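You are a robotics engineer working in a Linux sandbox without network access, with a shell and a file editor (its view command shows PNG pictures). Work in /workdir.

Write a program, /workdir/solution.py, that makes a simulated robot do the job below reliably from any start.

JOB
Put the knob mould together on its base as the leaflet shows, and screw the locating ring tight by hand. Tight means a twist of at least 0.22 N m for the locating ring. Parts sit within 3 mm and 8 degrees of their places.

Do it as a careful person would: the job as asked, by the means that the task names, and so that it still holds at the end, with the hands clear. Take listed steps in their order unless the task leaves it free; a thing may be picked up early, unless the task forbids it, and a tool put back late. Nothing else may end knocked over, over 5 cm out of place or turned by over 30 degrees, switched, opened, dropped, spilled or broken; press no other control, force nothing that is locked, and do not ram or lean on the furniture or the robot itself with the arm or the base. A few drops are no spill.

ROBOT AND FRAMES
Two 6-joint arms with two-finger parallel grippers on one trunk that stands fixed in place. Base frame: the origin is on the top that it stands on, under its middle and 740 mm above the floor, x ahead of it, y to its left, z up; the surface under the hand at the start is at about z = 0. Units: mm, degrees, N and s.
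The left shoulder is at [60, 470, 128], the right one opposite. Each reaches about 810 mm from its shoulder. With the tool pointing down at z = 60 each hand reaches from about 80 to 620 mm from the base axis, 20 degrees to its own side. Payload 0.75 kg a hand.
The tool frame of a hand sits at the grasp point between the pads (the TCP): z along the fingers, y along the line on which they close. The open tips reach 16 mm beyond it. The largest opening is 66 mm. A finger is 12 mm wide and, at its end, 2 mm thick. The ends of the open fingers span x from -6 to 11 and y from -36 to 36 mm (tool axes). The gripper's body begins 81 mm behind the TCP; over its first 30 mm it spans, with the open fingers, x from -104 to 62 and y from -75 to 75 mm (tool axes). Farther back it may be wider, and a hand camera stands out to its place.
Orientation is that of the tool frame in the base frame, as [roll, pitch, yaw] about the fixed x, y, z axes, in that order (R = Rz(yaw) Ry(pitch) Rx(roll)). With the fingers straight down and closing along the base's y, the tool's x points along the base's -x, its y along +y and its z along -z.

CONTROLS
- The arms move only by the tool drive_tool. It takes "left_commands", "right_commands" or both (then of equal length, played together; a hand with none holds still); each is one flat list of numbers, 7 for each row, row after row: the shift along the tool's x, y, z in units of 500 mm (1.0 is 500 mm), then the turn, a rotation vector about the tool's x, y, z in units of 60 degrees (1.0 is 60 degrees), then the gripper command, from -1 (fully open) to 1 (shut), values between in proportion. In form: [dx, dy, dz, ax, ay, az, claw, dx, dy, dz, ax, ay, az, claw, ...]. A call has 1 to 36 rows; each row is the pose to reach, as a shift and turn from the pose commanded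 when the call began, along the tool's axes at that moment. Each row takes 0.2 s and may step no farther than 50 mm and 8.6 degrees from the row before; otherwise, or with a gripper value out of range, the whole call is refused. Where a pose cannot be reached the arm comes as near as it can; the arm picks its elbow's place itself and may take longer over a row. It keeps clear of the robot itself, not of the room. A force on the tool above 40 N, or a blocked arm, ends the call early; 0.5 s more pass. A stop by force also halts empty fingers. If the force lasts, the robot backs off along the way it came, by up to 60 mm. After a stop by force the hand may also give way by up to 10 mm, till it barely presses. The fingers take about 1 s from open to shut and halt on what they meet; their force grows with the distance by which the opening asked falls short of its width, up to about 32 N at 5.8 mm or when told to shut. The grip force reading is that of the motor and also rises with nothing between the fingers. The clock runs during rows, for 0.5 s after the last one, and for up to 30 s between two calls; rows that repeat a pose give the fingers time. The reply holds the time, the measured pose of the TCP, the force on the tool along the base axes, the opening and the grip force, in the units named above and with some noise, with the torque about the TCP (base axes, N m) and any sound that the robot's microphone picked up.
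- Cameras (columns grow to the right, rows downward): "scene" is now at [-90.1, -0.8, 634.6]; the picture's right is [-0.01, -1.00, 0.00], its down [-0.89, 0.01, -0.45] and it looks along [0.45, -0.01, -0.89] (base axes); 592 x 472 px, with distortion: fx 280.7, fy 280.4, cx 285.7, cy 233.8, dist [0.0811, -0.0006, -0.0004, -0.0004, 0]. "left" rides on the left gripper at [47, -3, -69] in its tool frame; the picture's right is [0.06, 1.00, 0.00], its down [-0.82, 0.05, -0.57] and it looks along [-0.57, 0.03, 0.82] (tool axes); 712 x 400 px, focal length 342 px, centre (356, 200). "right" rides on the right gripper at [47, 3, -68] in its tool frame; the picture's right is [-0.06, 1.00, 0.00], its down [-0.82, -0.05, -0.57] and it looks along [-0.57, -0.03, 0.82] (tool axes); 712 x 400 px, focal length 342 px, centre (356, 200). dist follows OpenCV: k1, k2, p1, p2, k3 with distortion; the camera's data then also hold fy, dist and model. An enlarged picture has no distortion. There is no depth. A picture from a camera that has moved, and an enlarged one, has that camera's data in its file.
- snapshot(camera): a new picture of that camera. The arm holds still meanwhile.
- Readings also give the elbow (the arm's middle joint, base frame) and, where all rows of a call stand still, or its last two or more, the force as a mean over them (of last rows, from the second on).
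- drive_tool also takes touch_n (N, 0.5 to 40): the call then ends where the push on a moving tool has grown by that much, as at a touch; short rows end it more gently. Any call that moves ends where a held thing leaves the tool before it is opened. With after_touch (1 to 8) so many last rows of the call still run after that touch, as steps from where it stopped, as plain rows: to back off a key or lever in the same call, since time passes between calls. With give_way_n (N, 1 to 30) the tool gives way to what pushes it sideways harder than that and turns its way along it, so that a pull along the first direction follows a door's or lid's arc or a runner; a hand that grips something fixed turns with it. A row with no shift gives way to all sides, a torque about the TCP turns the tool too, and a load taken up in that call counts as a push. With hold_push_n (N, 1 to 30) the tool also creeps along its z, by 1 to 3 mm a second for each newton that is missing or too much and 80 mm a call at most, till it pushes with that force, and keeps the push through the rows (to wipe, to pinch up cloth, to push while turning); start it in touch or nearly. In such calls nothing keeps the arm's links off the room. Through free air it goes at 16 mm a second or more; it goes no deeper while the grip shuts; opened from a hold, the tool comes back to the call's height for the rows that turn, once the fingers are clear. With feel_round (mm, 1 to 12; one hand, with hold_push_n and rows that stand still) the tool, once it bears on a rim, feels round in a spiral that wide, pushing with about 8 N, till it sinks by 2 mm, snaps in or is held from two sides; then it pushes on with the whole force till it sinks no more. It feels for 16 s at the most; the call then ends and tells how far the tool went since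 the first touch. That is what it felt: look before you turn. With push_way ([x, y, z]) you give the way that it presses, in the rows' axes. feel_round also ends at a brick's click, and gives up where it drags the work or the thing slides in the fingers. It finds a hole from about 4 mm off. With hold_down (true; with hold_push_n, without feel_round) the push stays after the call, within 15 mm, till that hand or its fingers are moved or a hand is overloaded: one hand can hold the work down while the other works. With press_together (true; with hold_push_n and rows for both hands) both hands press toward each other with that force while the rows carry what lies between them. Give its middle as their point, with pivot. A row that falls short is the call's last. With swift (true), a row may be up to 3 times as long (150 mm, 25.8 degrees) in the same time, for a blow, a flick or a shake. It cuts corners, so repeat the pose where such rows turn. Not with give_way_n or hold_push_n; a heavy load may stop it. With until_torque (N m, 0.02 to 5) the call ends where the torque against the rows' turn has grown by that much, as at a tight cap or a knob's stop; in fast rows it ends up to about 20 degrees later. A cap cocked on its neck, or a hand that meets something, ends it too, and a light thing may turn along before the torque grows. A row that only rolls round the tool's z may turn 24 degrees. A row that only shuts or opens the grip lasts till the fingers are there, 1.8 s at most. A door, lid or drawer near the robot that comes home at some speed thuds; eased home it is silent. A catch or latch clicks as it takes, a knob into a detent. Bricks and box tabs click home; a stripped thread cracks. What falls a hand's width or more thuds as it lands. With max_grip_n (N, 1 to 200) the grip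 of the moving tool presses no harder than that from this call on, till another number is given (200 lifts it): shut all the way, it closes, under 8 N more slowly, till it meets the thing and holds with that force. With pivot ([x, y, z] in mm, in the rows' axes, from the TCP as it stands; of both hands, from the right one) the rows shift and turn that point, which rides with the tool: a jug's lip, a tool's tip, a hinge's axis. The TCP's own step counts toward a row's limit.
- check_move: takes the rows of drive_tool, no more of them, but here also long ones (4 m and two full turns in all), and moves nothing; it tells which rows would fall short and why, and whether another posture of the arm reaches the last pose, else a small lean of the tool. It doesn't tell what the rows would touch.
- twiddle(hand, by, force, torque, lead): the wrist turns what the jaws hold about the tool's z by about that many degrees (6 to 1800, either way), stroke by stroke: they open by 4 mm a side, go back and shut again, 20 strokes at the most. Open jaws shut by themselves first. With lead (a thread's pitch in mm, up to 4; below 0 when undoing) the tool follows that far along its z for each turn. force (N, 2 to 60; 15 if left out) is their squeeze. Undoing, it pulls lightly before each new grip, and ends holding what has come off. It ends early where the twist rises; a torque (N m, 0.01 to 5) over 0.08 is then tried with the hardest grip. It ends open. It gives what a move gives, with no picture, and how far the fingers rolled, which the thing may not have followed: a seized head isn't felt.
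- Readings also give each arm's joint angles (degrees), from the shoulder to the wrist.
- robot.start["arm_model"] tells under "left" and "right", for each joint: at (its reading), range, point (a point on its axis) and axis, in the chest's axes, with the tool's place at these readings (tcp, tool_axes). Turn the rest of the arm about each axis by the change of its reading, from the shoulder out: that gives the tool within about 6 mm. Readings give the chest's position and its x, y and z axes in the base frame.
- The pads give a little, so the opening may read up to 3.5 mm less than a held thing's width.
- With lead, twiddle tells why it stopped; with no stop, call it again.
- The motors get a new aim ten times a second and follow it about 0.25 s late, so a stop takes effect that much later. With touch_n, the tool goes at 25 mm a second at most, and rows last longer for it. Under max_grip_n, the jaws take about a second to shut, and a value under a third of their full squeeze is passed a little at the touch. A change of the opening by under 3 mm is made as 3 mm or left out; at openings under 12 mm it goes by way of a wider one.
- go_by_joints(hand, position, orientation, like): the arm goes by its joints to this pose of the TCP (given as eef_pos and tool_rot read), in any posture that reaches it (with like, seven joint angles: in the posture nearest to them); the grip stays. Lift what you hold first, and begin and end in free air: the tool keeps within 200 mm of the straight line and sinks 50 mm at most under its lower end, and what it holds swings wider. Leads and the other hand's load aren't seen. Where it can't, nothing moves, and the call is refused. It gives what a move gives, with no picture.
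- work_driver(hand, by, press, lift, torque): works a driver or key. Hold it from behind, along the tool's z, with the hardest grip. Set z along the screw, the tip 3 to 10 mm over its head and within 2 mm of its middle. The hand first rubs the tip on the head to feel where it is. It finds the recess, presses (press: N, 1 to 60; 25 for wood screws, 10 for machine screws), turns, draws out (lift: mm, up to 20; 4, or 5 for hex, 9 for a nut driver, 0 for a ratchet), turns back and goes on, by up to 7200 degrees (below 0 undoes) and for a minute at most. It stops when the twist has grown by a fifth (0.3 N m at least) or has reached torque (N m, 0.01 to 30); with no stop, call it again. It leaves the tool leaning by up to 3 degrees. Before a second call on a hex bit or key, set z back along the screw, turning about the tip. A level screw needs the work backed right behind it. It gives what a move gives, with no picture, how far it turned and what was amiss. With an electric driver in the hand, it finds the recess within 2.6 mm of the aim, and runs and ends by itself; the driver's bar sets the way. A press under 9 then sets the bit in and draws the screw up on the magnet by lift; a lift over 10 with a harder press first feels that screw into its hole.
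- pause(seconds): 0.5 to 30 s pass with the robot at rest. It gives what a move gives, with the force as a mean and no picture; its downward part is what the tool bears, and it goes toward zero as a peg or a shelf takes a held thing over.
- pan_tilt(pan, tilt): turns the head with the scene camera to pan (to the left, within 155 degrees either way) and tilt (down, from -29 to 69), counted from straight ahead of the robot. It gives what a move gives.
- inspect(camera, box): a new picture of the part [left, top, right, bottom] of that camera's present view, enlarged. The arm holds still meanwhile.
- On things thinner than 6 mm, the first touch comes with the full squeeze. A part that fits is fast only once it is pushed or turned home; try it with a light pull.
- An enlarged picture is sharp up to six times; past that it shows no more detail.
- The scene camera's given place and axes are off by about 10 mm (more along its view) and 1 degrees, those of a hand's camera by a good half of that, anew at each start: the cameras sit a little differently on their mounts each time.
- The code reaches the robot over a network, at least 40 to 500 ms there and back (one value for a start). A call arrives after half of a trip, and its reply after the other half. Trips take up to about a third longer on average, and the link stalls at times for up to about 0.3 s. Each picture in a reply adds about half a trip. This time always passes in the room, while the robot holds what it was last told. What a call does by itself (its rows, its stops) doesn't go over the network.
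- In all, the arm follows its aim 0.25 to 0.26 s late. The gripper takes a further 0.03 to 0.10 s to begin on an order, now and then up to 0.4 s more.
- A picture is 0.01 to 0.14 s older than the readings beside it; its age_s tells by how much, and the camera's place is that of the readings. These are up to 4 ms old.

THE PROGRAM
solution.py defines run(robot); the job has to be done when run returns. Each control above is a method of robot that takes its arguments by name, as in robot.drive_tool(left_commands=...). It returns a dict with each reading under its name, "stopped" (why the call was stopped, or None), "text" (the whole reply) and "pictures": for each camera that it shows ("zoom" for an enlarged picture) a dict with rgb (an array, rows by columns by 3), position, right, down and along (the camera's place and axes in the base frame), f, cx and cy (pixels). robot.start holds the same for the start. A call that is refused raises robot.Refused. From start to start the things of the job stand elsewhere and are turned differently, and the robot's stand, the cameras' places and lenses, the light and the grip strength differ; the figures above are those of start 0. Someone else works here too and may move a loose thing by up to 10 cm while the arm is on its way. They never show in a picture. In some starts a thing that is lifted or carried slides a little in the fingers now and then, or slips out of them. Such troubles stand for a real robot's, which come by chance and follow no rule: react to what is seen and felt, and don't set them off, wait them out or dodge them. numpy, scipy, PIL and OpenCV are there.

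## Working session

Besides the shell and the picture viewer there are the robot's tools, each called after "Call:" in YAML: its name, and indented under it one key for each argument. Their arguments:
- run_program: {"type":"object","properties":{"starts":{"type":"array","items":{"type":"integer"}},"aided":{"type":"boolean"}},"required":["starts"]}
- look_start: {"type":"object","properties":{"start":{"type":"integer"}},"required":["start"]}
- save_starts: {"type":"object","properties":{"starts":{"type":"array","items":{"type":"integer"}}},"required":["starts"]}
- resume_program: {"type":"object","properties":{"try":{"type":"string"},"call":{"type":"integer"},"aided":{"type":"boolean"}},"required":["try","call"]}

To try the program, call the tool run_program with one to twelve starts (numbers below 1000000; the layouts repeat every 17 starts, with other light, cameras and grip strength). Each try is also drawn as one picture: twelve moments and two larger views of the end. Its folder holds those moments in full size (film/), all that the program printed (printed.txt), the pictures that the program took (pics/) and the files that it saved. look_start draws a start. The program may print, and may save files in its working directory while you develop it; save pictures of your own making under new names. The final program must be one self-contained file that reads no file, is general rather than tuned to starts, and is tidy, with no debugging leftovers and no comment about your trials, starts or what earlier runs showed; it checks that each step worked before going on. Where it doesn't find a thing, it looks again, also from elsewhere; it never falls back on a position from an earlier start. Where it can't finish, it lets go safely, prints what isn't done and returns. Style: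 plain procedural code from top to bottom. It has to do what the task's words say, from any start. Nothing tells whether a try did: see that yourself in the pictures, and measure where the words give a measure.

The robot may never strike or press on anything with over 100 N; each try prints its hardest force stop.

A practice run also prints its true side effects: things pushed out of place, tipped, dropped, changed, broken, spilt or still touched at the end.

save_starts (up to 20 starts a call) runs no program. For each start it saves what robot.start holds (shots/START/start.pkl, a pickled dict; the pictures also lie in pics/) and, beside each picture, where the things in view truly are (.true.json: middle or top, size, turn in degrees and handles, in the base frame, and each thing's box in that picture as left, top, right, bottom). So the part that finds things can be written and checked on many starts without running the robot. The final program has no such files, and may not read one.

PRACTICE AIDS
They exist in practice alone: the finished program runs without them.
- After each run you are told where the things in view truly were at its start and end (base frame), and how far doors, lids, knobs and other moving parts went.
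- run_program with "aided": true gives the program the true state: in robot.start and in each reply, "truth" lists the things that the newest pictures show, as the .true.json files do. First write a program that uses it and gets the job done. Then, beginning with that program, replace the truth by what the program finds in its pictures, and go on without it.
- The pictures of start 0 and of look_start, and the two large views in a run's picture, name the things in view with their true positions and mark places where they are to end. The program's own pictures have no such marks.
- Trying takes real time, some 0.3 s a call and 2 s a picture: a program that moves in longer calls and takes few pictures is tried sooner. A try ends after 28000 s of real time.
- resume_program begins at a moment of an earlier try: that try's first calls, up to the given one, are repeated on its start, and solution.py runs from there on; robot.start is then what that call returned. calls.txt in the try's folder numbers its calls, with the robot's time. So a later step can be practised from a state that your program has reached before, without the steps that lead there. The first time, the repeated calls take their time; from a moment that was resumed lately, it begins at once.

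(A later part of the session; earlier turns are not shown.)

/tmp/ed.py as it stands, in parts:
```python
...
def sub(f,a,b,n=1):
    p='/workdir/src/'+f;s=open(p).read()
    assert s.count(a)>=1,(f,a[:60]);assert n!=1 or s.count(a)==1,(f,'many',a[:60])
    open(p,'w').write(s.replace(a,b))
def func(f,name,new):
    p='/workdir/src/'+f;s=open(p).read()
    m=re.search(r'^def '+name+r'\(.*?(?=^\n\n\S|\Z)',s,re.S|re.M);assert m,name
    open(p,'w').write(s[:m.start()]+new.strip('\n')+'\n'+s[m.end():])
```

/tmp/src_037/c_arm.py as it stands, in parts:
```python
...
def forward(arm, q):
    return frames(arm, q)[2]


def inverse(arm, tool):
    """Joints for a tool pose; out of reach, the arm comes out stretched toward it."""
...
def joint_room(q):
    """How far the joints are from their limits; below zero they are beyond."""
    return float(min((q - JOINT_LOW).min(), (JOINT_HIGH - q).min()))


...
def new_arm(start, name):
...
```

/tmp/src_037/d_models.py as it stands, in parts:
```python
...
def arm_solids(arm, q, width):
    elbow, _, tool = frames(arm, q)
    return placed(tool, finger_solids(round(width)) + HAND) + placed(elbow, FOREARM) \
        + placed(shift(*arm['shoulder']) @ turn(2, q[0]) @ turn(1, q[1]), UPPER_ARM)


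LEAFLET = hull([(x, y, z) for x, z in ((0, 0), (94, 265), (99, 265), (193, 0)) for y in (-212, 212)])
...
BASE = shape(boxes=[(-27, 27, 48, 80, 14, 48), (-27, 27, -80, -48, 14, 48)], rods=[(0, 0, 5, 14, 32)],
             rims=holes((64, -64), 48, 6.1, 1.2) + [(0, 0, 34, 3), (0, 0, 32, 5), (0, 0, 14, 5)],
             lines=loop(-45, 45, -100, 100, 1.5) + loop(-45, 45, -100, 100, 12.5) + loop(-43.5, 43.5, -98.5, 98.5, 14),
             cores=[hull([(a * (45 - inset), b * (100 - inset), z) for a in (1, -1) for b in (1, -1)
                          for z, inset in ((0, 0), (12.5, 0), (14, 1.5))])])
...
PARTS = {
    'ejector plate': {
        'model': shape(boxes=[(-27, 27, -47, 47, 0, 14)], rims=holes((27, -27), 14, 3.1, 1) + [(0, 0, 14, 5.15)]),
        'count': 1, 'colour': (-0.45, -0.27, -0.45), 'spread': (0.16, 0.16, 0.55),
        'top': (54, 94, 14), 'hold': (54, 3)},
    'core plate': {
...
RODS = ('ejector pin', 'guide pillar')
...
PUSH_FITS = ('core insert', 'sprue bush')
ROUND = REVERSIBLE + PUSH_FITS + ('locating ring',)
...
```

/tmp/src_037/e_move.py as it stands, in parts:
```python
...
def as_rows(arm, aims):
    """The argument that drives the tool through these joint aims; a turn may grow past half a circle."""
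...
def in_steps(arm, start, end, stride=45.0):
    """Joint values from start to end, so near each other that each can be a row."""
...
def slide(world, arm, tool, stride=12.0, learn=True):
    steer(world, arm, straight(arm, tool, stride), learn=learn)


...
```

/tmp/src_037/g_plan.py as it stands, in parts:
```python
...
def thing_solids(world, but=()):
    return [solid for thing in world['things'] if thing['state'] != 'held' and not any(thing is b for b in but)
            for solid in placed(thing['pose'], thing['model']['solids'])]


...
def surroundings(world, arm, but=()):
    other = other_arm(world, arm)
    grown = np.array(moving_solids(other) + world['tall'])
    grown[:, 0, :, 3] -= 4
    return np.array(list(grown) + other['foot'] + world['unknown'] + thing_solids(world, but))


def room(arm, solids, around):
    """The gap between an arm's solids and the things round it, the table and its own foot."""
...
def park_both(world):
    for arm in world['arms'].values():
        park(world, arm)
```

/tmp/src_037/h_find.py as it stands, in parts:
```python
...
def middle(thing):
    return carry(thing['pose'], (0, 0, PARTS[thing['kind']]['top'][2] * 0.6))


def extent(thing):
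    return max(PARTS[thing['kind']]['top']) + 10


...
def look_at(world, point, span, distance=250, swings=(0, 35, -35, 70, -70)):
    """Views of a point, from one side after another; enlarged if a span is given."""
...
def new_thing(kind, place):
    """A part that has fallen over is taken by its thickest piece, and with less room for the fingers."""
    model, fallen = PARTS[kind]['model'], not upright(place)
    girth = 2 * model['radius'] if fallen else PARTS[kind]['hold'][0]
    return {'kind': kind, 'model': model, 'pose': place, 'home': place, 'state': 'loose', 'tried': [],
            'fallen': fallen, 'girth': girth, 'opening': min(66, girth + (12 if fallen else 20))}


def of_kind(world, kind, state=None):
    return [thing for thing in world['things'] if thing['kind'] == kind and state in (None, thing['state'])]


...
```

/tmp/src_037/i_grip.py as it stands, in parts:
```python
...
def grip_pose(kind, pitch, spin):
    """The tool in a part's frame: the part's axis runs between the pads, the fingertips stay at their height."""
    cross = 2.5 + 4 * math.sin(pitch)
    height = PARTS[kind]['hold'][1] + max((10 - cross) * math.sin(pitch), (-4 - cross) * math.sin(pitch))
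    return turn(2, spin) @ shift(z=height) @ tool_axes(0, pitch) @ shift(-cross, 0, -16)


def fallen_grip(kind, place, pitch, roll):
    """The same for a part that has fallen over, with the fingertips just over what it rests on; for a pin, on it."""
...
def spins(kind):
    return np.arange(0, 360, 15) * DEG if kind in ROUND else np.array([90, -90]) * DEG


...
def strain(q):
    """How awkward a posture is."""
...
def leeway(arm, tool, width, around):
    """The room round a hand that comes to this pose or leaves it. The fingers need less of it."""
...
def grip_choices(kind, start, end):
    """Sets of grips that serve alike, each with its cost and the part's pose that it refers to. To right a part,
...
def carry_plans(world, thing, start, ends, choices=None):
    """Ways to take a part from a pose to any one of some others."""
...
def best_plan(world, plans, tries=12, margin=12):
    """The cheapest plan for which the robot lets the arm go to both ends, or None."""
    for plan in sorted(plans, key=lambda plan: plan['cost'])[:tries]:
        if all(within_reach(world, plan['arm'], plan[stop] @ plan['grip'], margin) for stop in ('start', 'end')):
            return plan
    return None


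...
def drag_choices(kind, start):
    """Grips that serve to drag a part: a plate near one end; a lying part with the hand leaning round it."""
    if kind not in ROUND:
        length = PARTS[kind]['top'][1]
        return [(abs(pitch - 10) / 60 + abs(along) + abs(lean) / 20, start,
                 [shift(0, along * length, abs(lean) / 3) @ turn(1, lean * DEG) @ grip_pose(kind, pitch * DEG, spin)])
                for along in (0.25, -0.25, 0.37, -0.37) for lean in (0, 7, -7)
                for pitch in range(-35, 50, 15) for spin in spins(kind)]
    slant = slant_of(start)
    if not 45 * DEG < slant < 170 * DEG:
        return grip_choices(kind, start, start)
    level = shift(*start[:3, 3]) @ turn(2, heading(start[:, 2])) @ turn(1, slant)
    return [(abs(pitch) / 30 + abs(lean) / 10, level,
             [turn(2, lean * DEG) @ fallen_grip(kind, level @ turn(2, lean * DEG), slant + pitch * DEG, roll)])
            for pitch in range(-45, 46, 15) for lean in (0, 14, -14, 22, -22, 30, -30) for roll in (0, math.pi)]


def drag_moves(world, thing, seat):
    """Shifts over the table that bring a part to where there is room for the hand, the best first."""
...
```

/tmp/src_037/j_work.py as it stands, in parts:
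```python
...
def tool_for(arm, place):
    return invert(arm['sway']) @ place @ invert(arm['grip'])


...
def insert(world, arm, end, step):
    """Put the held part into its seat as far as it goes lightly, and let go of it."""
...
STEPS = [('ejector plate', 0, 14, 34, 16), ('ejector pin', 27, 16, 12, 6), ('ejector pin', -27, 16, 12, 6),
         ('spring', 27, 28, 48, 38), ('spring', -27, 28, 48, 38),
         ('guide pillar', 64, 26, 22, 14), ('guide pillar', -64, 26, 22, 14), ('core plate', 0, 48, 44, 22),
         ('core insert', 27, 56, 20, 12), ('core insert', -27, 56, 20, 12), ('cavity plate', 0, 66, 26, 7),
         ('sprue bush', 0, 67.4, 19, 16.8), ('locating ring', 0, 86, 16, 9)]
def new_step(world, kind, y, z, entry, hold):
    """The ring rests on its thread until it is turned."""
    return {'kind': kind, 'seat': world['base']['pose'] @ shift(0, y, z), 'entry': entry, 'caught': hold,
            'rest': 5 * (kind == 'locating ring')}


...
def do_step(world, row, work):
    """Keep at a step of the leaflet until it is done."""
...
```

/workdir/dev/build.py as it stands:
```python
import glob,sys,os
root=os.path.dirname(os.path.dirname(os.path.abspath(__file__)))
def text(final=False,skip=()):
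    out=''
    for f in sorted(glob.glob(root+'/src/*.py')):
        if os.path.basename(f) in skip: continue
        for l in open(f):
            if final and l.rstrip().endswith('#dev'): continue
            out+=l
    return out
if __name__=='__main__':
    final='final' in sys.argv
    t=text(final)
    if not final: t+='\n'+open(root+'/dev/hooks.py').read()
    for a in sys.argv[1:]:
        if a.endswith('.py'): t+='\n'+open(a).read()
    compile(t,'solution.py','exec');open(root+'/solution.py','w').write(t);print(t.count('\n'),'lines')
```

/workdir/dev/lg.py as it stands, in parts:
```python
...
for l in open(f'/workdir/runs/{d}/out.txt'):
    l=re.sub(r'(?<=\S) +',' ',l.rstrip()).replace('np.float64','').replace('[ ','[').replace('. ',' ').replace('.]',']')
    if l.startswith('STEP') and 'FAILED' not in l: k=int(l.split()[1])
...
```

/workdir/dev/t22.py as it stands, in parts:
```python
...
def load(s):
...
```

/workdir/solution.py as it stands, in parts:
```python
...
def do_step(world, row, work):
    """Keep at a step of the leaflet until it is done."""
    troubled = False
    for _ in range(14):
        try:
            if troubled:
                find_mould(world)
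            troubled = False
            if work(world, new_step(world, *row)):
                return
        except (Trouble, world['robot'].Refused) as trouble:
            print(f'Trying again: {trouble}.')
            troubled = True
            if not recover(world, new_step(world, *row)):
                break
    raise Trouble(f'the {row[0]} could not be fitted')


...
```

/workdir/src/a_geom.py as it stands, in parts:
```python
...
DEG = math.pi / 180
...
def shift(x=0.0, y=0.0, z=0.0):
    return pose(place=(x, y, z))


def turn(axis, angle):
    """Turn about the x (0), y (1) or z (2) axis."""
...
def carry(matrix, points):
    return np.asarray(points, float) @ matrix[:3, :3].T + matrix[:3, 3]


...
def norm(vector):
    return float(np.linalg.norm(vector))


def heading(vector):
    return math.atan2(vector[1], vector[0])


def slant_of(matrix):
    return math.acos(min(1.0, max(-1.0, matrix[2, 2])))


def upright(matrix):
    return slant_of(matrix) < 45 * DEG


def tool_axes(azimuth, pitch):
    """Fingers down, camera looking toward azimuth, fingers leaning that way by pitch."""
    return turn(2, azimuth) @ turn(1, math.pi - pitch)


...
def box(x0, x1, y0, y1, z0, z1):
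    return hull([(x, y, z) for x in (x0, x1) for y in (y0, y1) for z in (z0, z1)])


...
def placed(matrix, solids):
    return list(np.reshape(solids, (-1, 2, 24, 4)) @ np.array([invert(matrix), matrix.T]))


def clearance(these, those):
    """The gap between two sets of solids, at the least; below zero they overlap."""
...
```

```bash
cd /workdir && cat > dev/synth_main.py <<'EOF'
# kinematic dry run of the whole job on made-up layouts; only check_move is real
import copy
REAL={}
def make_layout(seed,proto):
    r=np.random.default_rng(seed);w=copy.deepcopy(proto)
    for a in w['arms'].values():
        a['offset']=np.zeros(6);a['give']=np.zeros(6);a['q']=a['read']=a['aim']=a['home'].copy();a['width']=66
    bx=r.choice([190,240,290],p=[.12,.35,.53]);by=r.choice([-90,-40,10,60,110,160,210,260],p=[.04,.13,.2,.27,.17,.08,.05,.06])
    w['base']={'pose':shift(bx,by),'kind':'base','model':BASE,'state':'fitted'};w['things']=[w['base']];w['unknown']=[]
    yaw=r.uniform(-10,10)*DEG
    w['tall']=w['tall'][:4]+placed(shift(bx+r.uniform(245,322),by+r.uniform(-100,85))@turn(2,yaw)@shift(-96),[LEAFLET])\
        +placed(shift(bx+348-96,by-620),[LEAFLET])+[box(bx+10,bx+110,by-930,by-780,0,270)]
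    rack=new_thing('rack',shift(bx+65,by-265));w['things'].append(rack)
    for kind,ys in(('ejector pin',(100,50)),('guide pillar',(-50,-100))):
        w['things']+=[new_thing(kind,rack['pose']@shift(0,y,4)) for y in ys]
    feet=[f for a in w['arms'].values() for f in a['foot']]
    for kind,nom in(('ejector plate',(-130,230)),('core plate',(0,250)),('cavity plate',(130,250)),('spring',0),('spring',0),('core insert',0),('core insert',0),('sprue bush',0),('locating ring',0)):
        for k in range(5000):
            if nom: p=np.array(nom)+r.uniform(-110,110,2)*(1,1 if r.random()<.8 else 2.2)
            else: p=np.array([r.uniform(-215,245),r.uniform(-470,130)])
            t=new_thing(kind,shift(bx+p[0],by+p[1])@turn(2,r.uniform(0,6.28)*(kind not in ROUND)))
            S=placed(t['pose'],t['model']['solids'])
            reach=min(norm((t['pose'][:3,3]-a['shoulder'])[:2]) for a in w['arms'].values())
            if t['pose'][0,3]>20 and 145<reach<610 and clearance(S,w['tall'])>21 and clearance(S,feet)>14 and clearance(S,thing_solids(w,[rack]))>18 and clearance(S,placed(rack['pose'],rack['model']['solids']))>5: break
        w['things'].append(t)
    return w
class Robo:
    Refused=type('R',(Exception,),{})
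ASKED=[0]
def allowed(world,arm,waypoints):
    ends=[arm['aim']]+list(waypoints)
    path=[a+(b-a)*t for a,b in zip(ends,ends[1:]) for t in np.linspace(0,1,9)[1:]]
    if REAL.get('robot') is None: return True
    real=REAL['world']['arms'][arm['name']]
    path=[a+(b-a)*t for a,b in zip([real['aim']]+list(waypoints),waypoints) for t in np.linspace(0,1,36//len(waypoints)+1)[1:]]
    tools=[forward(arm,q)[:3,3] for q in path]
    if min(norm((p-arm['shoulder'])[:2]) for p in tools)>300 and min(norm(p[:2]) for p in tools)>260: return True
    ASKED[0]+=1
    try: text=REAL['robot'].check_move(**as_rows(real,path))['text']
    except REAL['robot'].Refused as e: text=str(e)
    return 'every row' in text
def lags(arm,q): return np.zeros((2,6))
NOTES=[]
def send(world,arm,aims,**o):
    aims=[q for a,b in zip([arm['aim']]+aims,aims) for q in in_steps(arm,a,b,25.)]
    around=surroundings(world,arm,[REAL.get('target')])
    for q in aims:
        g=room(arm,arm_solids(arm,q,arm['width'])[:],around)
        if g<REAL['gap'][0]: REAL['gap']=(round(g,1),sys._getframe(1).f_code.co_name,sys._getframe(3).f_code.co_name)
        if joint_room(q)<-1*DEG: NOTES.append('limit')
    arm['aim']=arm['read']=arm['q']=aims[-1];arm['force']=0
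def set_jaws(world,arm,width):
    arm['claw']=float(np.clip(1-2*width/67,-1,1));t=REAL.get('target')
    arm['width']=min(width,66) if width>0 else (t['girth'] if t and not REAL.get('press') else 0)
def go_home(world,arm): arm['aim']=arm['read']=arm['q']=arm['home'].copy()
def settle(world,arm,tool,*a): send(world,arm,[inverse(arm,tool)]);return 0
def close_look(world,arm,thing,d): REAL['target']=thing
def see_grip(w,a): pass
def measure_held(w,a): return True
def bear_down(*a): return 0
def lower(world,arm,end): slide(world,arm,tool_for(arm,end));return 0
def snap(world,arm,*a): return {'camera':np.eye(4)}
def aligned(v,*a): return v
def find_mould(w): pass
def find_again(w,t): t['state']='loose'
def height_in_seat(world,thing,step,watcher=None):
    if not watcher and next(look_at(world,carry(step['seat'],(0,0,10)),110),None) is None: NOTES.append('nolook')
    REAL['target']=thing
    if thing['kind'] in PUSH_FITS and not thing.get('pressed'): thing['pressed']=1;thing['pose']=step['seat']@shift(z=5);return 5
    return step['rest'] if not thing.get('screwed') else 0
def screw_down(world,arm,centre,binds):
    for roll in(-125,125,0):
        q=inverse(arm,shift(*centre)@tool_axes(0,0));q[5]=roll*DEG;send(world,arm,[q])
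    REAL['target']['screwed']=1
_ph,_dr,_ma,_th=press_home,drag,move_aside,take_hold
def press_home(*a):
    REAL['press']=1
    try: _ph(*a)
    finally: REAL['press']=0
def drag(w,p): NOTES.append('drag');_dr(w,p)
def move_aside(w,p): NOTES.append('relay');_ma(w,p)
def take_hold(w,p):
    if p['cost']>8: NOTES.append(f"cost{p['cost']:.0f}")
    _th(w,p)
def checkpoint(*a): pass
def one_layout(seed,proto,log):
    import io
    w=make_layout(seed,proto);w['robot']=Robo();t0=time.process_time();out=[];ASKED[0]=0
    for t in w['things'][6:]:
        REAL['gap']=(99,);REAL['target']=None
        if next(look_at(w,middle(t),80,200+extent(t)/2),None) is None: out.append(f"{t['kind']} cannot be looked at {t['pose'][:2,3].round()}")
    for k,row in enumerate(STEPS+STEPS[-1:]):
        REAL['gap']=(99,);NOTES.clear();buf=io.StringIO();ok=True
        where=[t['pose'][:2,3].round().astype(int).tolist() for t in of_kind(w,row[0],'loose')]
        with contextlib.redirect_stdout(buf):
            try: do_step(w,row,advance if k<13 else screw_tight)
            except Trouble: ok=False
        tr=sorted({l for l in buf.getvalue().split('\n') if l.startswith(('Trying','Clearing'))})
        if NOTES or tr or not ok or REAL['gap'][0]<-1: out.append(f"{k} {row[0]} {where} {sorted(set(NOTES))} {tr} gap {REAL['gap'] if REAL['gap'][0]<-1 else ''} {'' if ok else 'FAILED'}")
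        if not ok:
            with contextlib.redirect_stdout(buf):
                try: park_both(w)
                except Trouble: break
            for t in of_kind(w,row[0],'loose')[:1]: t.update(pose=new_step(w,*row)['seat'],state='fitted')
    print(f"L{seed} base {w['base']['pose'][:2,3]} cpu {time.process_time()-t0:.0f} asked {ASKED[0]}",*out,sep='\n   ',file=log,flush=True)
def proto_world():
    import glob
    w=pickle.load(open(glob.glob('/workdir/runs/036_start68/w_00_step*')[0],'rb'))[1];w['sights']=[];return w
def run(robot):
    log=open('out.txt','w')
    REAL['robot']=robot;arms={n:new_arm(robot.start,n) for n in('left','right')};proto=proto_world()
    REAL['world']=w={'arms':arms,'robot':robot}
    for n,a in arms.items():
        a['aim']=proto['arms'][n]['home'];tool=forward(a,a['aim'])
        robot.go_by_joints(hand=n,position=tool[:3,3].tolist(),orientation=Rotation.from_matrix(tool[:3,:3]).as_euler('xyz',degrees=True).tolist())
    jobs=open('/workdir/dev/seeds.txt').read().split()
    for seed in jobs:
        try: os.mkdir(f'/tmp/synth/{seed}')
        except FileExistsError: continue
        try: one_layout(int(seed),proto,log)
        except Exception: traceback.print_exc(file=log)
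EOF
cat > dev/t51.py <<'EOF'
import sys;sys.path.insert(0,'/workdir/dev')
import build
exec(build.text()+open('/workdir/dev/hooks.py').read()+open('/workdir/dev/synth_main.py').read())
P=proto_world()
for s in sys.argv[1:]: one_layout(int(s),P,sys.stdout)
EOF
export OMP_NUM_THREADS=1; (timeout 280 python dev/t51.py 0 1 2 > /tmp/a.txt 2>&1 & timeout 280 python dev/t51.py 3 4 5 > /tmp/b.txt 2>&1; wait); cat /tmp/a.txt /tmp/b.txt | cut -c1-220
```

```text
L0 base [290.  10.] cpu 9 asked 0
L1 base [290. 260.] cpu 8 asked 0
L2 base [240.  10.] cpu 10 asked 0
L3 base [190.  10.] cpu 10 asked 0
L4 base [290.  60.] cpu 9 asked 0
L5 base [290. 110.] cpu 8 asked 0
```

```bash
cd /workdir && python dev/build.py dev/synth_main.py && seq 0 239 > dev/seeds.txt && rm -rf /tmp/synth && mkdir /tmp/synth
```

```text
2461 lines
```

Call:
run_program:
  starts: [0,4,9]

```text
start 0: the program ran to its end; ended at 3035 s after 7555 calls; force stops 0; side effects: none; picture: runs/038_start0/film.png
truly, at the start (base frame, mm): ejector plate middle [193.0, 216.0, 7.0], turned 9.0 degrees; core plate middle [106.0, 329.0, 9.0], turned -161.0 degrees; cavity plate middle [382.0, 236.0, 14.0], turned -90.0 degrees; ejector pin middle [305.0, -155.0, 34.0], turned -90.0 degrees; guide pillar middle [305.0, -305.0, 37.0], turned -90.0 degrees; return spring middle [385.0, -171.0, 10.0], turned 83.0 degrees; core insert middle [233.0, 149.0, 10.0], turned -77.0 degrees; ejector pin middle [305.0, -205.0, 34.0], turned -90.0 degrees; guide pillar middle [305.0, -355.0, 37.0], turned -90.0 degrees; return spring middle [245.0, -460.0, 10.0], turned -128.0 degrees; core insert middle [323.0, -69.0, 10.0], turned -75.0 degrees; sprue bush middle [138.0, -226.0, 18.0], turned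 -146.0 degrees; locating ring middle [384.0, -82.0, 10.0], turned -32.0 degrees; mould base middle [240.0, 10.0, 24.0], turned -90.0 degrees; mould leaflet middle [553.0, -38.0, 133.0], turned -98.0 degrees
truly, at the end (base frame, mm): ejector plate middle [193.0, 216.0, 7.0], turned 9.0 degrees; core plate middle [106.0, 329.0, 9.0], turned -161.0 degrees; cavity plate middle [382.0, 236.0, 14.0], turned -90.0 degrees; ejector pin middle [305.0, -155.0, 34.0], turned -90.0 degrees; guide pillar middle [305.0, -305.0, 37.0], turned -90.0 degrees; return spring middle [385.0, -171.0, 10.0], turned 83.0 degrees; core insert middle [233.0, 149.0, 10.0], turned -77.0 degrees; ejector pin middle [305.0, -205.0, 34.0], turned -90.0 degrees; guide pillar middle [305.0, -355.0, 37.0], turned -90.0 degrees; return spring middle [245.0, -460.0, 10.0], turned -128.0 degrees; core insert middle [323.0, -69.0, 10.0], turned -75.0 degrees; sprue bush middle [138.0, -226.0, 18.0], turned -146.0 degrees; locating ring middle [384.0, -82.0, 10.0], turned -32.0 degrees; red test plug middle [222.0, 636.0, 6.0], turned 0.0 degrees; brown test plug middle [270.0, 636.0, 6.0], turned 0.0 degrees; blue test plug middle [174.0, 636.0, 6.0], turned 0.0 degrees

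start 4: the program ran to its end; ended at 2557 s after 4976 calls; force stops 0; side effects: none; picture: runs/038_start4/film.png
truly, at the start (base frame, mm): ejector plate middle [159.0, 209.0, 7.0], turned 105.0 degrees; core plate middle [429.0, 166.0, 9.0], turned -91.0 degrees; cavity plate middle [464.0, 345.0, 14.0], turned -134.0 degrees; ejector pin middle [355.0, -155.0, 34.0], turned -90.0 degrees; guide pillar middle [355.0, -305.0, 37.0], turned -90.0 degrees; return spring middle [337.0, -409.0, 10.0], turned -169.0 degrees; core insert middle [194.0, 6.0, 10.0], turned 169.0 degrees; ejector pin middle [355.0, -205.0, 34.0], turned -90.0 degrees; guide pillar middle [355.0, -355.0, 37.0], turned -90.0 degrees; return spring middle [284.0, -302.0, 10.0], turned -1.0 degrees; core insert middle [366.0, -65.0, 10.0], turned -176.0 degrees; sprue bush middle [418.0, -177.0, 18.0], turned 146.0 degrees; locating ring middle [269.0, -247.0, 10.0], turned -143.0 degrees; mould base middle [290.0, 10.0, 24.0], turned -90.0 degrees; mould leaflet middle [575.0, -24.0, 133.0], turned -92.0 degrees; hot end leaflet middle [638.0, -610.0, 133.0], turned -90.0 degrees
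truly, at the end (base frame, mm): ejector plate middle [159.0, 209.0, 7.0], turned 105.0 degrees; core plate middle [429.0, 166.0, 9.0], turned -91.0 degrees; cavity plate middle [464.0, 345.0, 14.0], turned -134.0 degrees; ejector pin middle [355.0, -155.0, 34.0], turned -90.0 degrees; guide pillar middle [355.0, -305.0, 37.0], turned -90.0 degrees; return spring middle [337.0, -409.0, 10.0], turned -169.0 degrees; core insert middle [194.0, 6.0, 10.0], turned 169.0 degrees; ejector pin middle [355.0, -205.0, 34.0], turned -90.0 degrees; guide pillar middle [355.0, -355.0, 37.0], turned -90.0 degrees; return spring middle [284.0, -302.0, 10.0], turned -1.0 degrees; core insert middle [366.0, -65.0, 10.0], turned -176.0 degrees; sprue bush middle [418.0, -177.0, 18.0], turned 146.0 degrees; locating ring middle [269.0, -247.0, 10.0], turned -143.0 degrees; blue test plug middle [224.0, 636.0, 6.0], turned 0.0 degrees; red test plug middle [272.0, 636.0, 6.0], turned 0.0 degrees; brown test plug middle [320.0, 636.0, 6.0], turned 0.0 degrees

start 9: the program ran to its end; ended at 2154 s after 6160 calls; force stops 0; side effects: none; picture: runs/038_start9/film.png
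truly, at the start (base frame, mm): core plate middle [255.0, 270.0, 9.0], turned 89.0 degrees; cavity plate middle [482.0, 292.0, 14.0], turned -160.0 degrees; ejector pin middle [355.0, -205.0, 34.0], turned -90.0 degrees; guide pillar middle [355.0, -355.0, 37.0], turned -90.0 degrees; return spring middle [509.0, -363.0, 10.0], turned 175.0 degrees; ejector pin middle [355.0, -255.0, 34.0], turned -90.0 degrees; guide pillar middle [355.0, -405.0, 37.0], turned -90.0 degrees; core insert middle [352.0, -482.0, 10.0], turned -30.0 degrees; locating ring middle [404.0, -292.0, 10.0], turned 139.0 degrees; mould base middle [290.0, -40.0, 24.0], turned -90.0 degrees; mould leaflet middle [595.0, -32.0, 133.0], turned -91.0 degrees
truly, at the end (base frame, mm): core plate middle [255.0, 270.0, 9.0], turned 89.0 degrees; cavity plate middle [482.0, 292.0, 14.0], turned -160.0 degrees; ejector pin middle [355.0, -205.0, 34.0], turned -90.0 degrees; guide pillar middle [355.0, -355.0, 37.0], turned -90.0 degrees; return spring middle [509.0, -363.0, 10.0], turned 175.0 degrees; core insert middle [160.0, -38.0, 10.0], turned 171.0 degrees; ejector pin middle [355.0, -255.0, 34.0], turned -90.0 degrees; guide pillar middle [355.0, -405.0, 37.0], turned -90.0 degrees; return spring middle [262.0, -183.0, 10.0], turned 0.0 degrees; core insert middle [352.0, -482.0, 10.0], turned -30.0 degrees; sprue bush middle [194.0, -338.0, 18.0], turned -84.0 degrees; locating ring middle [404.0, -292.0, 10.0], turned 139.0 degrees; mould base middle [290.0, -40.0, 24.0], turned -90.0 degrees
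```

```bash
cd /workdir && cp /tmp/final_037.py solution.py && cat runs/038_start*/out.txt > /tmp/syn.txt; grep -c "^L" /tmp/syn.txt; grep -c FAILED /tmp/syn.txt; grep -c "'drag'" /tmp/syn.txt; grep -c "'relay'" /tmp/syn.txt; awk '/^L/{l=$1" "$3$4$5} /FAILED|Trying|cannot|Error|gap \(|limit|nolook/{print l": "$0}' /tmp/syn.txt | sed 's/Trying again: //g; s/  */ /g' | cut -c1-230 | head -60
```

```text
240
3
29
38
L19 [240.210.]cpu: 9 core insert [[221, -203]] [] [] gap (-1.3, 'steer', 'lower') 
L58 [240.160.]cpu: 0 ejector plate [[204, 398]] ['drag'] [] gap (-1.4, 'steer', 'let_go') 
L136 [240.-40.]cpu: 10 cavity plate [[437, 287]] [] [] gap (-2.8, 'settle', 'take_hold') 
L150 [190.210.]cpu: 9 core insert [[89, -249]] [] [] gap (-1.3, 'steer', 'lower') 
L222 [240.110.]cpu: 0 ejector plate [[220, 436]] [] ['no way to bring the ejector plate to its seat.'] gap FAILED
L78 [240.210.]cpu: 0 ejector plate [[210, 547]] ['cost16', 'drag'] ['the other hand finds no place to watch the ejector plate from.'] gap 
L78 [240.210.]cpu: 4 spring [[74, -43]] ['relay'] ['the other hand finds no place to watch the spring from.'] gap 
L78 [240.210.]cpu: 7 core plate [[164, 366]] ['cost13', 'drag'] [] gap (-2.7, 'steer', 'drag') 
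L78 [240.210.]cpu: 9 core insert [[232, -210]] [] [] gap (-1.3, 'steer', 'lower') 
L127 [190.10.]cpu: 11 sprue bush [[94, 20]] [] ['no way to bring the sprue bush to its seat.'] gap FAILED
L172 [240.210.]cpu: 4 spring [[61, -184]] ['relay'] ['the other hand finds no place to watch the spring from.'] gap 
L183 [290.210.]cpu: 9 core insert [[260, -249]] [] [] gap (-1.3, 'steer', 'lower') 
L228 [290.60.]cpu: 9 core insert [[508, -154]] [] [] gap (-1.3, 'steer', 'lower') 
L47 [290.110.]cpu: 10 cavity plate [[520, 458]] ['drag'] [] gap (-1.5, 'settle', 'take_hold') 
L84 [290.210.]cpu: 9 core insert [[258, -246]] [] [] gap (-1.3, 'steer', 'lower') 
L84 [290.210.]cpu: 10 cavity plate [[516, 416]] ['drag'] [] gap (-6.7, 'steer', 'drag') 
L143 [240.260.]cpu: 4 spring [[218, -181]] ['relay'] ['the other hand finds no place to watch the spring from.'] gap 
L195 [190.-40.]cpu: 9 core insert [[87, -30]] [] [] gap (-6.1, 'glide', 'reach_for') 
L225 [290.60.]cpu: 10 cavity plate [[508, 347]] [] ['no way to bring the cavity plate to its seat.'] gap FAILED
```

```bash
cd /workdir && cat > dev/t52.py <<'EOF'
import sys;sys.path.insert(0,'/workdir/dev')
import build
exec(build.text()+open('/workdir/dev/hooks.py').read()+open('/workdir/dev/synth_main.py').read())
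P=proto_world();ims=[]
for s in sys.argv[1:]:
    w=make_layout(int(s),P);im=np.full((380,600,3),255,np.uint8)
    px=lambda p:np.int32(np.c_[(650-p[:,1])/2,(700-p[:,0])/2])
    for sol in w['tall'][:3]+w['tall'][4:]+[f for a in w['arms'].values() for f in a['foot']]: cv2.polylines(im,[cv2.convexHull(px(sol[1]))],True,(120,120,120),1)
    for t in w['things']:
        for sol in placed(t['pose'],t['model']['solids']): cv2.polylines(im,[cv2.convexHull(px(sol[1]))],True,(200,0,0),1)
        if t['kind'] not in RODS: cv2.putText(im,t['kind'][:3],tuple(map(int,px(t['pose'][None,:3,3])[0])),0,.35,(0,0,200),1)
    cv2.putText(im,s,(5,15),0,.6,(0,0,0),1);ims.append(im)
while len(ims)%2: ims.append(ims[0]*0)
cv2.imwrite('/tmp/m.png',np.vstack([np.hstack(ims[i:i+2]) for i in range(0,len(ims),2)]))
EOF
export OMP_NUM_THREADS=1; python dev/t52.py 222 127 225 195 84 143; (python dev/t51.py 222 127 143 > /tmp/a.txt 2>&1 & python dev/t51.py 225 195 84 > /tmp/b.txt 2>&1; wait); cat /tmp/a.txt /tmp/b.txt | cut -c1-200
```

```text
L222 base [240. 110.] cpu 12 asked 0
L127 base [190.  10.] cpu 314 asked 0
   11 sprue bush [[94, 20]] [] ['Trying again: no way to bring the sprue bush to its seat.'] gap  FAILED
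L143 base [240. 260.] cpu 22 asked 0
   4 spring [[218, -181]] ['relay'] ['Trying again: the other hand finds no place to watch the spring from.'] gap  
L225 base [290.  60.] cpu 44 asked 0
   10 cavity plate [[508, 347]] [] ['Trying again: no way to bring the cavity plate to its seat.'] gap  FAILED
L195 base [190. -40.] cpu 29 asked 0
   9 core insert [[87, -30]] [] [] gap (-6.1, 'glide', 'reach_for') 
L84 base [290. 210.] cpu 29 asked 0
   4 spring [[391, -52]] ['relay'] [] gap  
   9 core insert [[258, -246]] [] [] gap (-1.3, 'steer', 'lower') 
   10 cavity plate [[516, 416]] ['drag'] [] gap (-6.7, 'steer', 'drag') 
   11 sprue bush [[440, -153]] ['relay'] [] gap  
```

View /tmp/m.png

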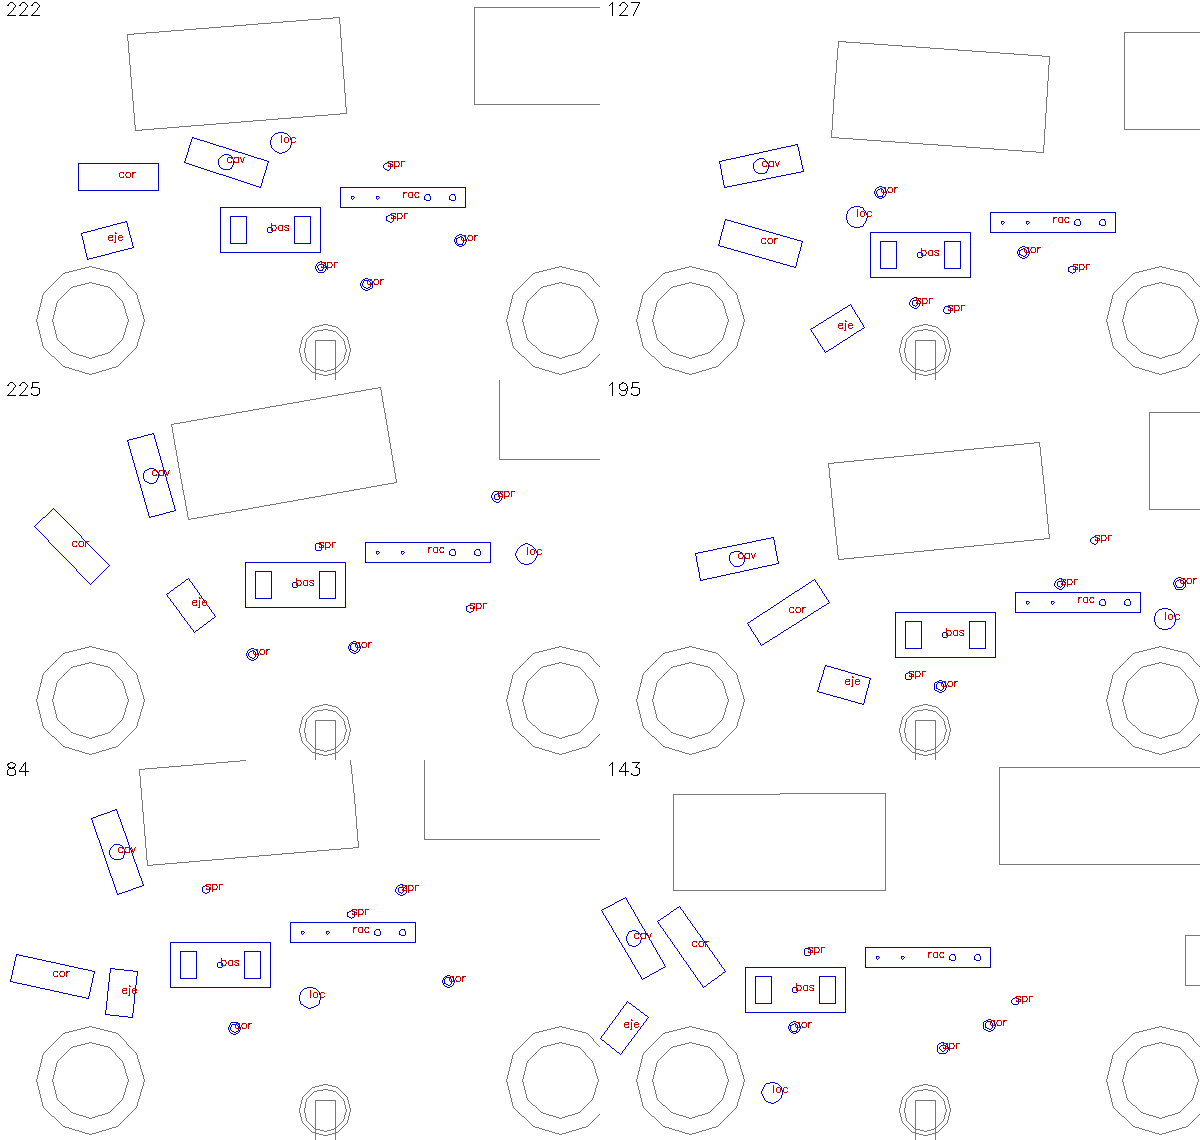

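```bash
cd /workdir && cat > dev/t53.py <<'EOF'
import sys;sys.path.insert(0,'/workdir/dev')
import build
exec(build.text()+open('/workdir/dev/hooks.py').read()+open('/workdir/dev/synth_main.py').read())
np.set_printoptions(precision=0,suppress=True,linewidth=170)
P=proto_world()
def prep(seed,k):
    w=make_layout(seed,P);w['robot']=Robo()
    for row in STEPS[:k]:
        t=of_kind(w,row[0],'loose')[0];t.update(pose=new_step(w,*row)['seat'],state='fitted')
    return w,new_step(w,*STEPS[k])
for seed,k in((225,10),(222,0)):
    w,st=prep(seed,k);t=of_kind(w,st['kind'],'loose')[0];arm=w['arms']['left'];around=surroundings(w,arm,[t]);L=PARTS[t['kind']]['top'][1]
    print(seed,[m[:2,3] for m in itertools.islice(drag_moves(w,t,st['seat']),6)])
    res=[]
    for along,lean,pitch,spin in itertools.product((.25,-.25,.37,-.37,.45,-.45),(0,7,-7,11,-11),range(-50,66,15),spins(t['kind'])):
        tool=t['pose']@shift(0,along*L,abs(lean)/3)@turn(1,lean*DEG)@grip_pose(t['kind'],pitch*DEG,spin)
        q=inverse(arm,tool)
        if strain(q)<99: res.append((round(leeway(arm,tool,66,around),1),along,lean,pitch,round(spin/DEG),round(strain(q),1),(q/DEG).round()))
    for r in sorted(res,key=lambda r:-r[0])[:7]: print('  ',r)
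w,st=prep(127,11);t=of_kind(w,st['kind'],'loose')[0];res=[]
for arm in w['arms'].values():
    around=surroundings(w,arm,[t])
    for pitch,lean,spin in itertools.product(range(-40,61,10),(0,10,-10),spins(t['kind'])):
        tool=t['pose']@turn(2,spin)@turn(0,lean*DEG)@grip_pose(t['kind'],pitch*DEG,0);q=inverse(arm,tool)
        if strain(q)<99: res.append((round(leeway(arm,tool,t['opening'],around),1),arm['name'],lean,pitch,round(spin/DEG),round(strain(q),1)))
print(127,sorted(res,key=lambda r:-r[0])[:5],sorted([r for r in res if r[2]==0],key=lambda r:-r[0])[:4])
EOF
OMP_NUM_THREADS=1 python dev/t53.py 2>&1 | sed 's/np.float64//g; s/array//g' | cut -c1-330
```

```text
225 [([ 0., 50.]), ([40., 69.]), ([ 0., 80.]), ([-40.,  69.]), ([-69.,  40.]), ([55., 95.])]
   (8.9, 0.45, 11, 40, -90, (2.7), ([ -31.,  -71.,  124.,   88.,   22., -132.]))
   (6.7, -0.45, 11, -20, -90, (1.7), ([ -4., -22.,  29., -17.,  98., -18.]))
   (5.5, -0.37, 11, -20, -90, (0.9), ([ -5., -26.,  37., -17.,  95., -18.]))
   (5.3, 0.37, 11, 40, -90, (2.7), ([ -30.,  -69.,  122.,   87.,   21., -130.]))
   (4.6, -0.25, 11, 25, 90, (1.9), ([ -5., -28.,  41., -18.,  97., 162.]))
   (4.0, -0.45, 11, 10, 90, (1.4), ([ -6., -34.,  50., -14.,  80., 163.]))
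   (3.5, -0.25, 11, -20, -90, (0.3), ([ -6., -31.,  47., -17.,  90., -17.]))
222 [([50.,  0.]), ([43., 25.]), ([25., 43.]), ([ 0., 50.]), ([ -0., -50.]), ([ 25., -43.])]
   (36.0, -0.45, -7, -5, -90, (0.1), ([-34., -96., 141.,  12.,  45.,  32.]))
   (34.9, -0.45, 7, 10, -90, (0.2), ([-11., -93., 139., -16.,  47.,  76.]))
   (33.4, -0.25, 11, 10, -90, (0.2), ([ -4., -92., 138., -17.,  52.,  82.]))
   (33.1, -0.37, 7, 10, -90, (0.2), ([ -9., -94., 140., -16.,  48.,  77.]))
   (33.1, -0.45, -7, 10, 90, (0.7), ([ -37.,  -93.,  139.,   16.,   49., -153.]))
   (32.5, -0.37, 11, 10, -90, (0.2), ([ -7., -91., 137., -17.,  52.,  79.]))
   (32.0, -0.45, 11, 10, -90, (0.2), ([ -9., -91., 137., -18.,  51.,  77.]))
127 [(9.6, 'left', -10, 0, 330, (0.1)), (9.6, 'right', -10, 0, 330, (0.3)), (6.4, 'left', -10, 30, 285, (0.4)), (5.1, 'left', -10, 0, 270, (0.0)), (5.1, 'right', 10, 0, 90, (0.0))] [(1.4, 'left', 0, -20, 75, (0.6)), (1.4, 'right', 0, -20, 75, (0.8)), (1.3, 'right', 0, 30, 105, (0.2)), (0.3, 'left', 0, 10, 240, (0.1))]
```

```bash
cd /workdir && cat > /tmp/e2.py <<'EOF'
import sys;sys.path.insert(0,'/workdir/dev')
from ed import sub,func
func('i_grip.py','drag_choices','''
def drag_choices(kind, start):
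    """Grips that serve to drag a part, with the hand leaning aside if need be. A plate is taken near one end."""
    if kind not in ROUND:
        half = PARTS[kind]['top'][1] / 2
        return [(abs(pitch - 10) / 60 + abs(along) / half / 2 + (lean / 11) ** 2, start,
                 [shift(0, along, abs(lean) / 3) @ turn(1, lean * DEG) @ grip_pose(kind, pitch * DEG, spin)])
                for along in np.outer((1, -1), (half / 2, half * 0.74, half - 8)).flat for lean in (0, 7, -7, 11, -11)
                for pitch in range(-50, 56, 15) for spin in spins(kind)]
    if upright(start):
        return grip_choices(kind, start, start) + [
            (4 + abs(pitch) / 30, start, [turn(2, spin) @ turn(0, lean * DEG) @ grip_pose(kind, pitch * DEG, 0)
                                          for spin in spins(kind) for lean in (8, -8)]) for pitch in (0, 25, -20)]
    slant = slant_of(start)
    if slant > 170 * DEG:
        return grip_choices(kind, start, start)
    level = shift(*start[:3, 3]) @ turn(2, heading(start[:, 2])) @ turn(1, slant)
    return [(abs(pitch) / 30 + abs(lean) / 10, level,
             [turn(2, lean * DEG) @ fallen_grip(kind, level @ turn(2, lean * DEG), slant + pitch * DEG, roll)])
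            for pitch in range(-45, 46, 15) for lean in (0, 14, -14, 22, -22, 30, -30) for roll in (0, math.pi)]
''')
func('i_grip.py','drag_plan','''
def free_between(world, plan):
    """Whether the arm has room all along a drag."""
    arm, thing = plan['arm'], plan['thing']
    around = surroundings(world, arm, [thing])
    return all(room(arm, arm_solids(arm, inverse(arm, place @ plan['grip']), thing['girth']), around) > 0
               for place in np.linspace(plan['start'], plan['end'], 7)[1:-1])


def drag_plan(world, thing, seat):
    start = thing['pose']
    choices = [choice for choice in drag_choices(thing['kind'], start)
               if carry_plans(world, thing, start, [choice[1]], [choice])]
    for move in itertools.islice(drag_moves(world, thing, seat), 8 if thing['kind'] in ROUND else 4):
        plans = [plan for choice in choices for plan in carry_plans(world, thing, start, [move @ choice[1]], [choice])
                 if free_between(world, plan)]
        plan = best_plan(world, plans, len(plans)) or best_plan(world, plans, len(plans), 1)
        if plan:
            return plan
    return None
''')
EOF
python /tmp/e2.py; export OMP_NUM_THREADS=1; (python dev/t51.py 127 > /tmp/a.txt 2>&1 & python dev/t51.py 225 84 47 > /tmp/b.txt 2>&1; wait); cat /tmp/a.txt /tmp/b.txt | cut -c1-200; awk '/^L/{l=substr($1,2)} /drag/{print l}' /tmp/syn.txt | sort -un | tr '\n' ' '; grep drag /tmp/syn.txt | awk '{print $2}' | sort | uniq -c;  grep -o "cost[0-9]*" /tmp/syn.txt | sort | uniq -c | tr '\n' ' '
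```

```text
L127 base [190.  10.] cpu 31 asked 0
   11 sprue bush [[94, 20]] ['drag'] [] gap  
L225 base [290.  60.] cpu 14 asked 0
   10 cavity plate [[508, 347]] ['drag'] [] gap  
L84 base [290. 210.] cpu 32 asked 0
   4 spring [[391, -52]] ['relay'] [] gap  
   9 core insert [[258, -246]] [] [] gap (-1.3, 'steer', 'lower') 
   10 cavity plate [[516, 416]] ['drag'] [] gap  
   11 sprue bush [[440, -153]] ['relay'] [] gap  
L47 base [290. 110.] cpu 13 asked 0
   10 cavity plate [[520, 458]] ['drag'] [] gap  
4 8 20 21 22 29 34 35 36 47 55 58 68 78 82 84 90 97 118 125 139 141 143 152 181 188 191 238       8 cavity
      2 core
     19 ejector
      1 cost13       1 cost16       2 cost9 
```

```bash
cd /workdir && cat > /tmp/e3.py <<'EOF'
import sys;sys.path.insert(0,'/workdir/dev')
from ed import sub,func
sub('i_grip.py','''        half = PARTS[kind]['top'][1] / 2
        return [(abs(pitch - 10) / 60 + abs(along) / half / 2 + (lean / 11) ** 2, start,
                 [shift(0, along, abs(lean) / 3) @ turn(1, lean * DEG) @ grip_pose(kind, pitch * DEG, spin)])
                for along in np.outer((1, -1), (half / 2, half * 0.74, half - 8)).flat for lean in (0, 7, -7, 11, -11)
                for pitch in range(-50, 56, 15) for spin in spins(kind)]
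''','''        length = PARTS[kind]['top'][1]
        return [(abs(pitch - 10) / 60 + abs(along) + abs(lean) / 20
                 + LAST_RESORT * (abs(along) > 0.4 or abs(lean) > 10 or abs(pitch) > 45), start,
                 [shift(0, along * length, abs(lean) / 3) @ turn(1, lean * DEG) @ grip_pose(kind, pitch * DEG, spin)])
                for along in (0.25, -0.25, 0.37, -0.37, 0.43, -0.43) for lean in (0, 7, -7, 11, -11)
                for pitch in range(-50, 56, 15) for spin in spins(kind)]
''')
sub('i_grip.py','''            (4 + abs(pitch) / 30, start, [turn(2, spin) @ turn(0, lean * DEG) @ grip_pose(kind, pitch * DEG, 0)
                                          for spin in spins(kind) for lean in (8, -8)]) for pitch in (0, 25, -20)]''',
'''            (LAST_RESORT, start, [turn(2, spin) @ turn(0, lean * DEG) @ grip_pose(kind, pitch * DEG, 0)
                                  for spin in spins(kind) for lean in (8, -8)]) for pitch in (0, 25, -20)]''')
sub('i_grip.py','''def drag_choices(kind, start):''','''LAST_RESORT = 30  # the cost of a grip that barely holds


def drag_choices(kind, start):''')
sub('i_grip.py','''        plan = best_plan(world, plans, len(plans)) or best_plan(world, plans, len(plans), 1)
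        if plan:
            return plan
''','''        for last_resort, margin in itertools.product((False, True), (12, 1)):
            some = [plan for plan in plans if (plan['cost'] >= LAST_RESORT) == last_resort]
            plan = best_plan(world, some, len(some), margin)
            if plan:
                return plan
''')
EOF
python /tmp/e3.py; python dev/lint.py | head -4; sed -i "s/def drag(w,p): NOTES.append('drag');_dr(w,p)/def drag(w,p): NOTES.append('drag');_dr(w,p)/" dev/synth_main.py
python dev/build.py dev/synth_main.py && (echo 222 78 58 84 47 225 127; seq 240 419) > dev/seeds.txt && rm -rf /tmp/synth && mkdir /tmp/synth
```

```text
unused top ['run']
2297 lines; >120: 0 >130: 0 max 120
once: ['down', 'along', 'position', 'point', 'chest position', 'tcp', 'zoom', ' errors and the base', 'the base is not to be seen', 's view and the watching hand', 'the locating ring is not between the fingers', 'the locating ring does not get tight', 'screw the locating ring tight']
1410 def out_in_the_open(world, point):
2481 lines
```

Call:
run_program:
  starts: [2,13,11]

```text
start 2: the program ran to its end; ended at 1895 s after 4512 calls; force stops 0; side effects: none; picture: runs/039_start2/film.png
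truly, at the start (base frame, mm): ejector plate middle [29.0, 249.0, 7.0], turned -64.0 degrees; core plate middle [170.0, 291.0, 9.0], turned 87.0 degrees; cavity plate middle [311.0, 178.0, 14.0], turned 76.0 degrees; core insert middle [430.0, -279.0, 10.0], turned -44.0 degrees; sprue bush middle [339.0, -132.0, 18.0], turned -104.0 degrees; mould base middle [190.0, 60.0, 24.0], turned -90.0 degrees; mould leaflet middle [507.0, 45.0, 133.0], turned -96.0 degrees; hot end leaflet middle [538.0, -560.0, 133.0], turned -90.0 degrees; wide nozzle middle [250.0, -830.0, 251.0], turned -90.0 degrees
truly, at the end (base frame, mm): ejector plate middle [29.0, 249.0, 7.0], turned -64.0 degrees; core plate middle [170.0, 291.0, 9.0], turned 87.0 degrees; cavity plate middle [311.0, 178.0, 14.0], turned 76.0 degrees; guide pillar middle [255.0, -255.0, 37.0], turned -90.0 degrees; core insert middle [188.0, -267.0, 10.0], turned 69.0 degrees; guide pillar middle [255.0, -305.0, 37.0], turned -90.0 degrees; return spring middle [131.0, -86.0, 10.0], turned -148.0 degrees; core insert middle [430.0, -279.0, 10.0], turned -44.0 degrees; sprue bush middle [339.0, -132.0, 18.0], turned -104.0 degrees; locating ring middle [128.0, -182.0, 10.0], turned -62.0 degrees; mould base middle [190.0, 60.0, 24.0], turned -90.0 degrees; hot end leaflet middle [538.0, -560.0, 133.0], turned -90.0 degrees

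start 13: the program ran to its end; ended at 1535 s after 4645 calls; force stops 0; side effects: none; picture: runs/039_start13/film.png
truly, at the start (base frame, mm): ejector plate middle [21.0, 217.0, 7.0], turned 137.0 degrees; core plate middle [197.0, 325.0, 9.0], turned -83.0 degrees; cavity plate middle [354.0, 323.0, 14.0], turned -97.0 degrees; ejector pin middle [305.0, -105.0, 34.0], turned -90.0 degrees; guide pillar middle [305.0, -255.0, 37.0], turned -90.0 degrees; core insert middle [341.0, 39.0, 10.0], turned -147.0 degrees; ejector pin middle [305.0, -155.0, 34.0], turned -90.0 degrees; guide pillar middle [305.0, -305.0, 37.0], turned -90.0 degrees; return spring middle [394.0, -3.0, 10.0], turned -7.0 degrees; locating ring middle [383.0, -165.0, 10.0], turned 104.0 degrees; mould base middle [240.0, 60.0, 24.0], turned -90.0 degrees; mould leaflet middle [565.0, 3.0, 133.0], turned -86.0 degrees
truly, at the end (base frame, mm): ejector plate middle [21.0, 217.0, 7.0], turned 137.0 degrees; core plate middle [197.0, 325.0, 9.0], turned -83.0 degrees; cavity plate middle [354.0, 323.0, 14.0], turned -97.0 degrees; guide pillar middle [305.0, -255.0, 37.0], turned -90.0 degrees; return spring middle [220.0, -345.0, 10.0], turned 132.0 degrees; core insert middle [341.0, 39.0, 10.0], turned -147.0 degrees; ejector pin middle [305.0, -155.0, 34.0], turned -90.0 degrees; guide pillar middle [305.0, -305.0, 37.0], turned -90.0 degrees; return spring middle [394.0, -3.0, 10.0], turned -7.0 degrees; core insert middle [199.0, -251.0, 10.0], turned -48.0 degrees; sprue bush middle [112.0, -20.0, 18.0], turned -158.0 degrees; locating ring middle [383.0, -165.0, 10.0], turned 104.0 degrees; mould base middle [240.0, 60.0, 24.0], turned -90.0 degrees

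start 11: the program ran to its end; ended at 2487 s after 3961 calls; force stops 0; side effects: none; picture: runs/039_start11/film.png
truly, at the start (base frame, mm): core plate middle [254.0, 352.0, 9.0], turned -91.0 degrees; cavity plate middle [362.0, 188.0, 14.0], turned -89.0 degrees; return spring middle [362.0, -174.0, 10.0], turned 135.0 degrees; core insert middle [411.0, 50.0, 10.0], turned 64.0 degrees; sprue bush middle [473.0, -205.0, 18.0], turned -115.0 degrees; locating ring middle [329.0, -83.0, 10.0], turned 68.0 degrees; mould base middle [240.0, 10.0, 24.0], turned -90.0 degrees; mould leaflet middle [551.0, 47.0, 133.0], turned -92.0 degrees
truly, at the end (base frame, mm): core plate middle [254.0, 352.0, 9.0], turned -91.0 degrees; cavity plate middle [362.0, 188.0, 14.0], turned -89.0 degrees; guide pillar middle [305.0, -305.0, 37.0], turned -90.0 degrees; core insert middle [148.0, -197.0, 10.0], turned 97.0 degrees; ejector pin middle [305.0, -205.0, 34.0], turned -90.0 degrees; guide pillar middle [305.0, -355.0, 37.0], turned -90.0 degrees; return spring middle [362.0, -174.0, 10.0], turned 135.0 degrees; core insert middle [411.0, 50.0, 10.0], turned 64.0 degrees; sprue bush middle [473.0, -205.0, 18.0], turned -115.0 degrees; locating ring middle [329.0, -83.0, 10.0], turned 68.0 degrees
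```

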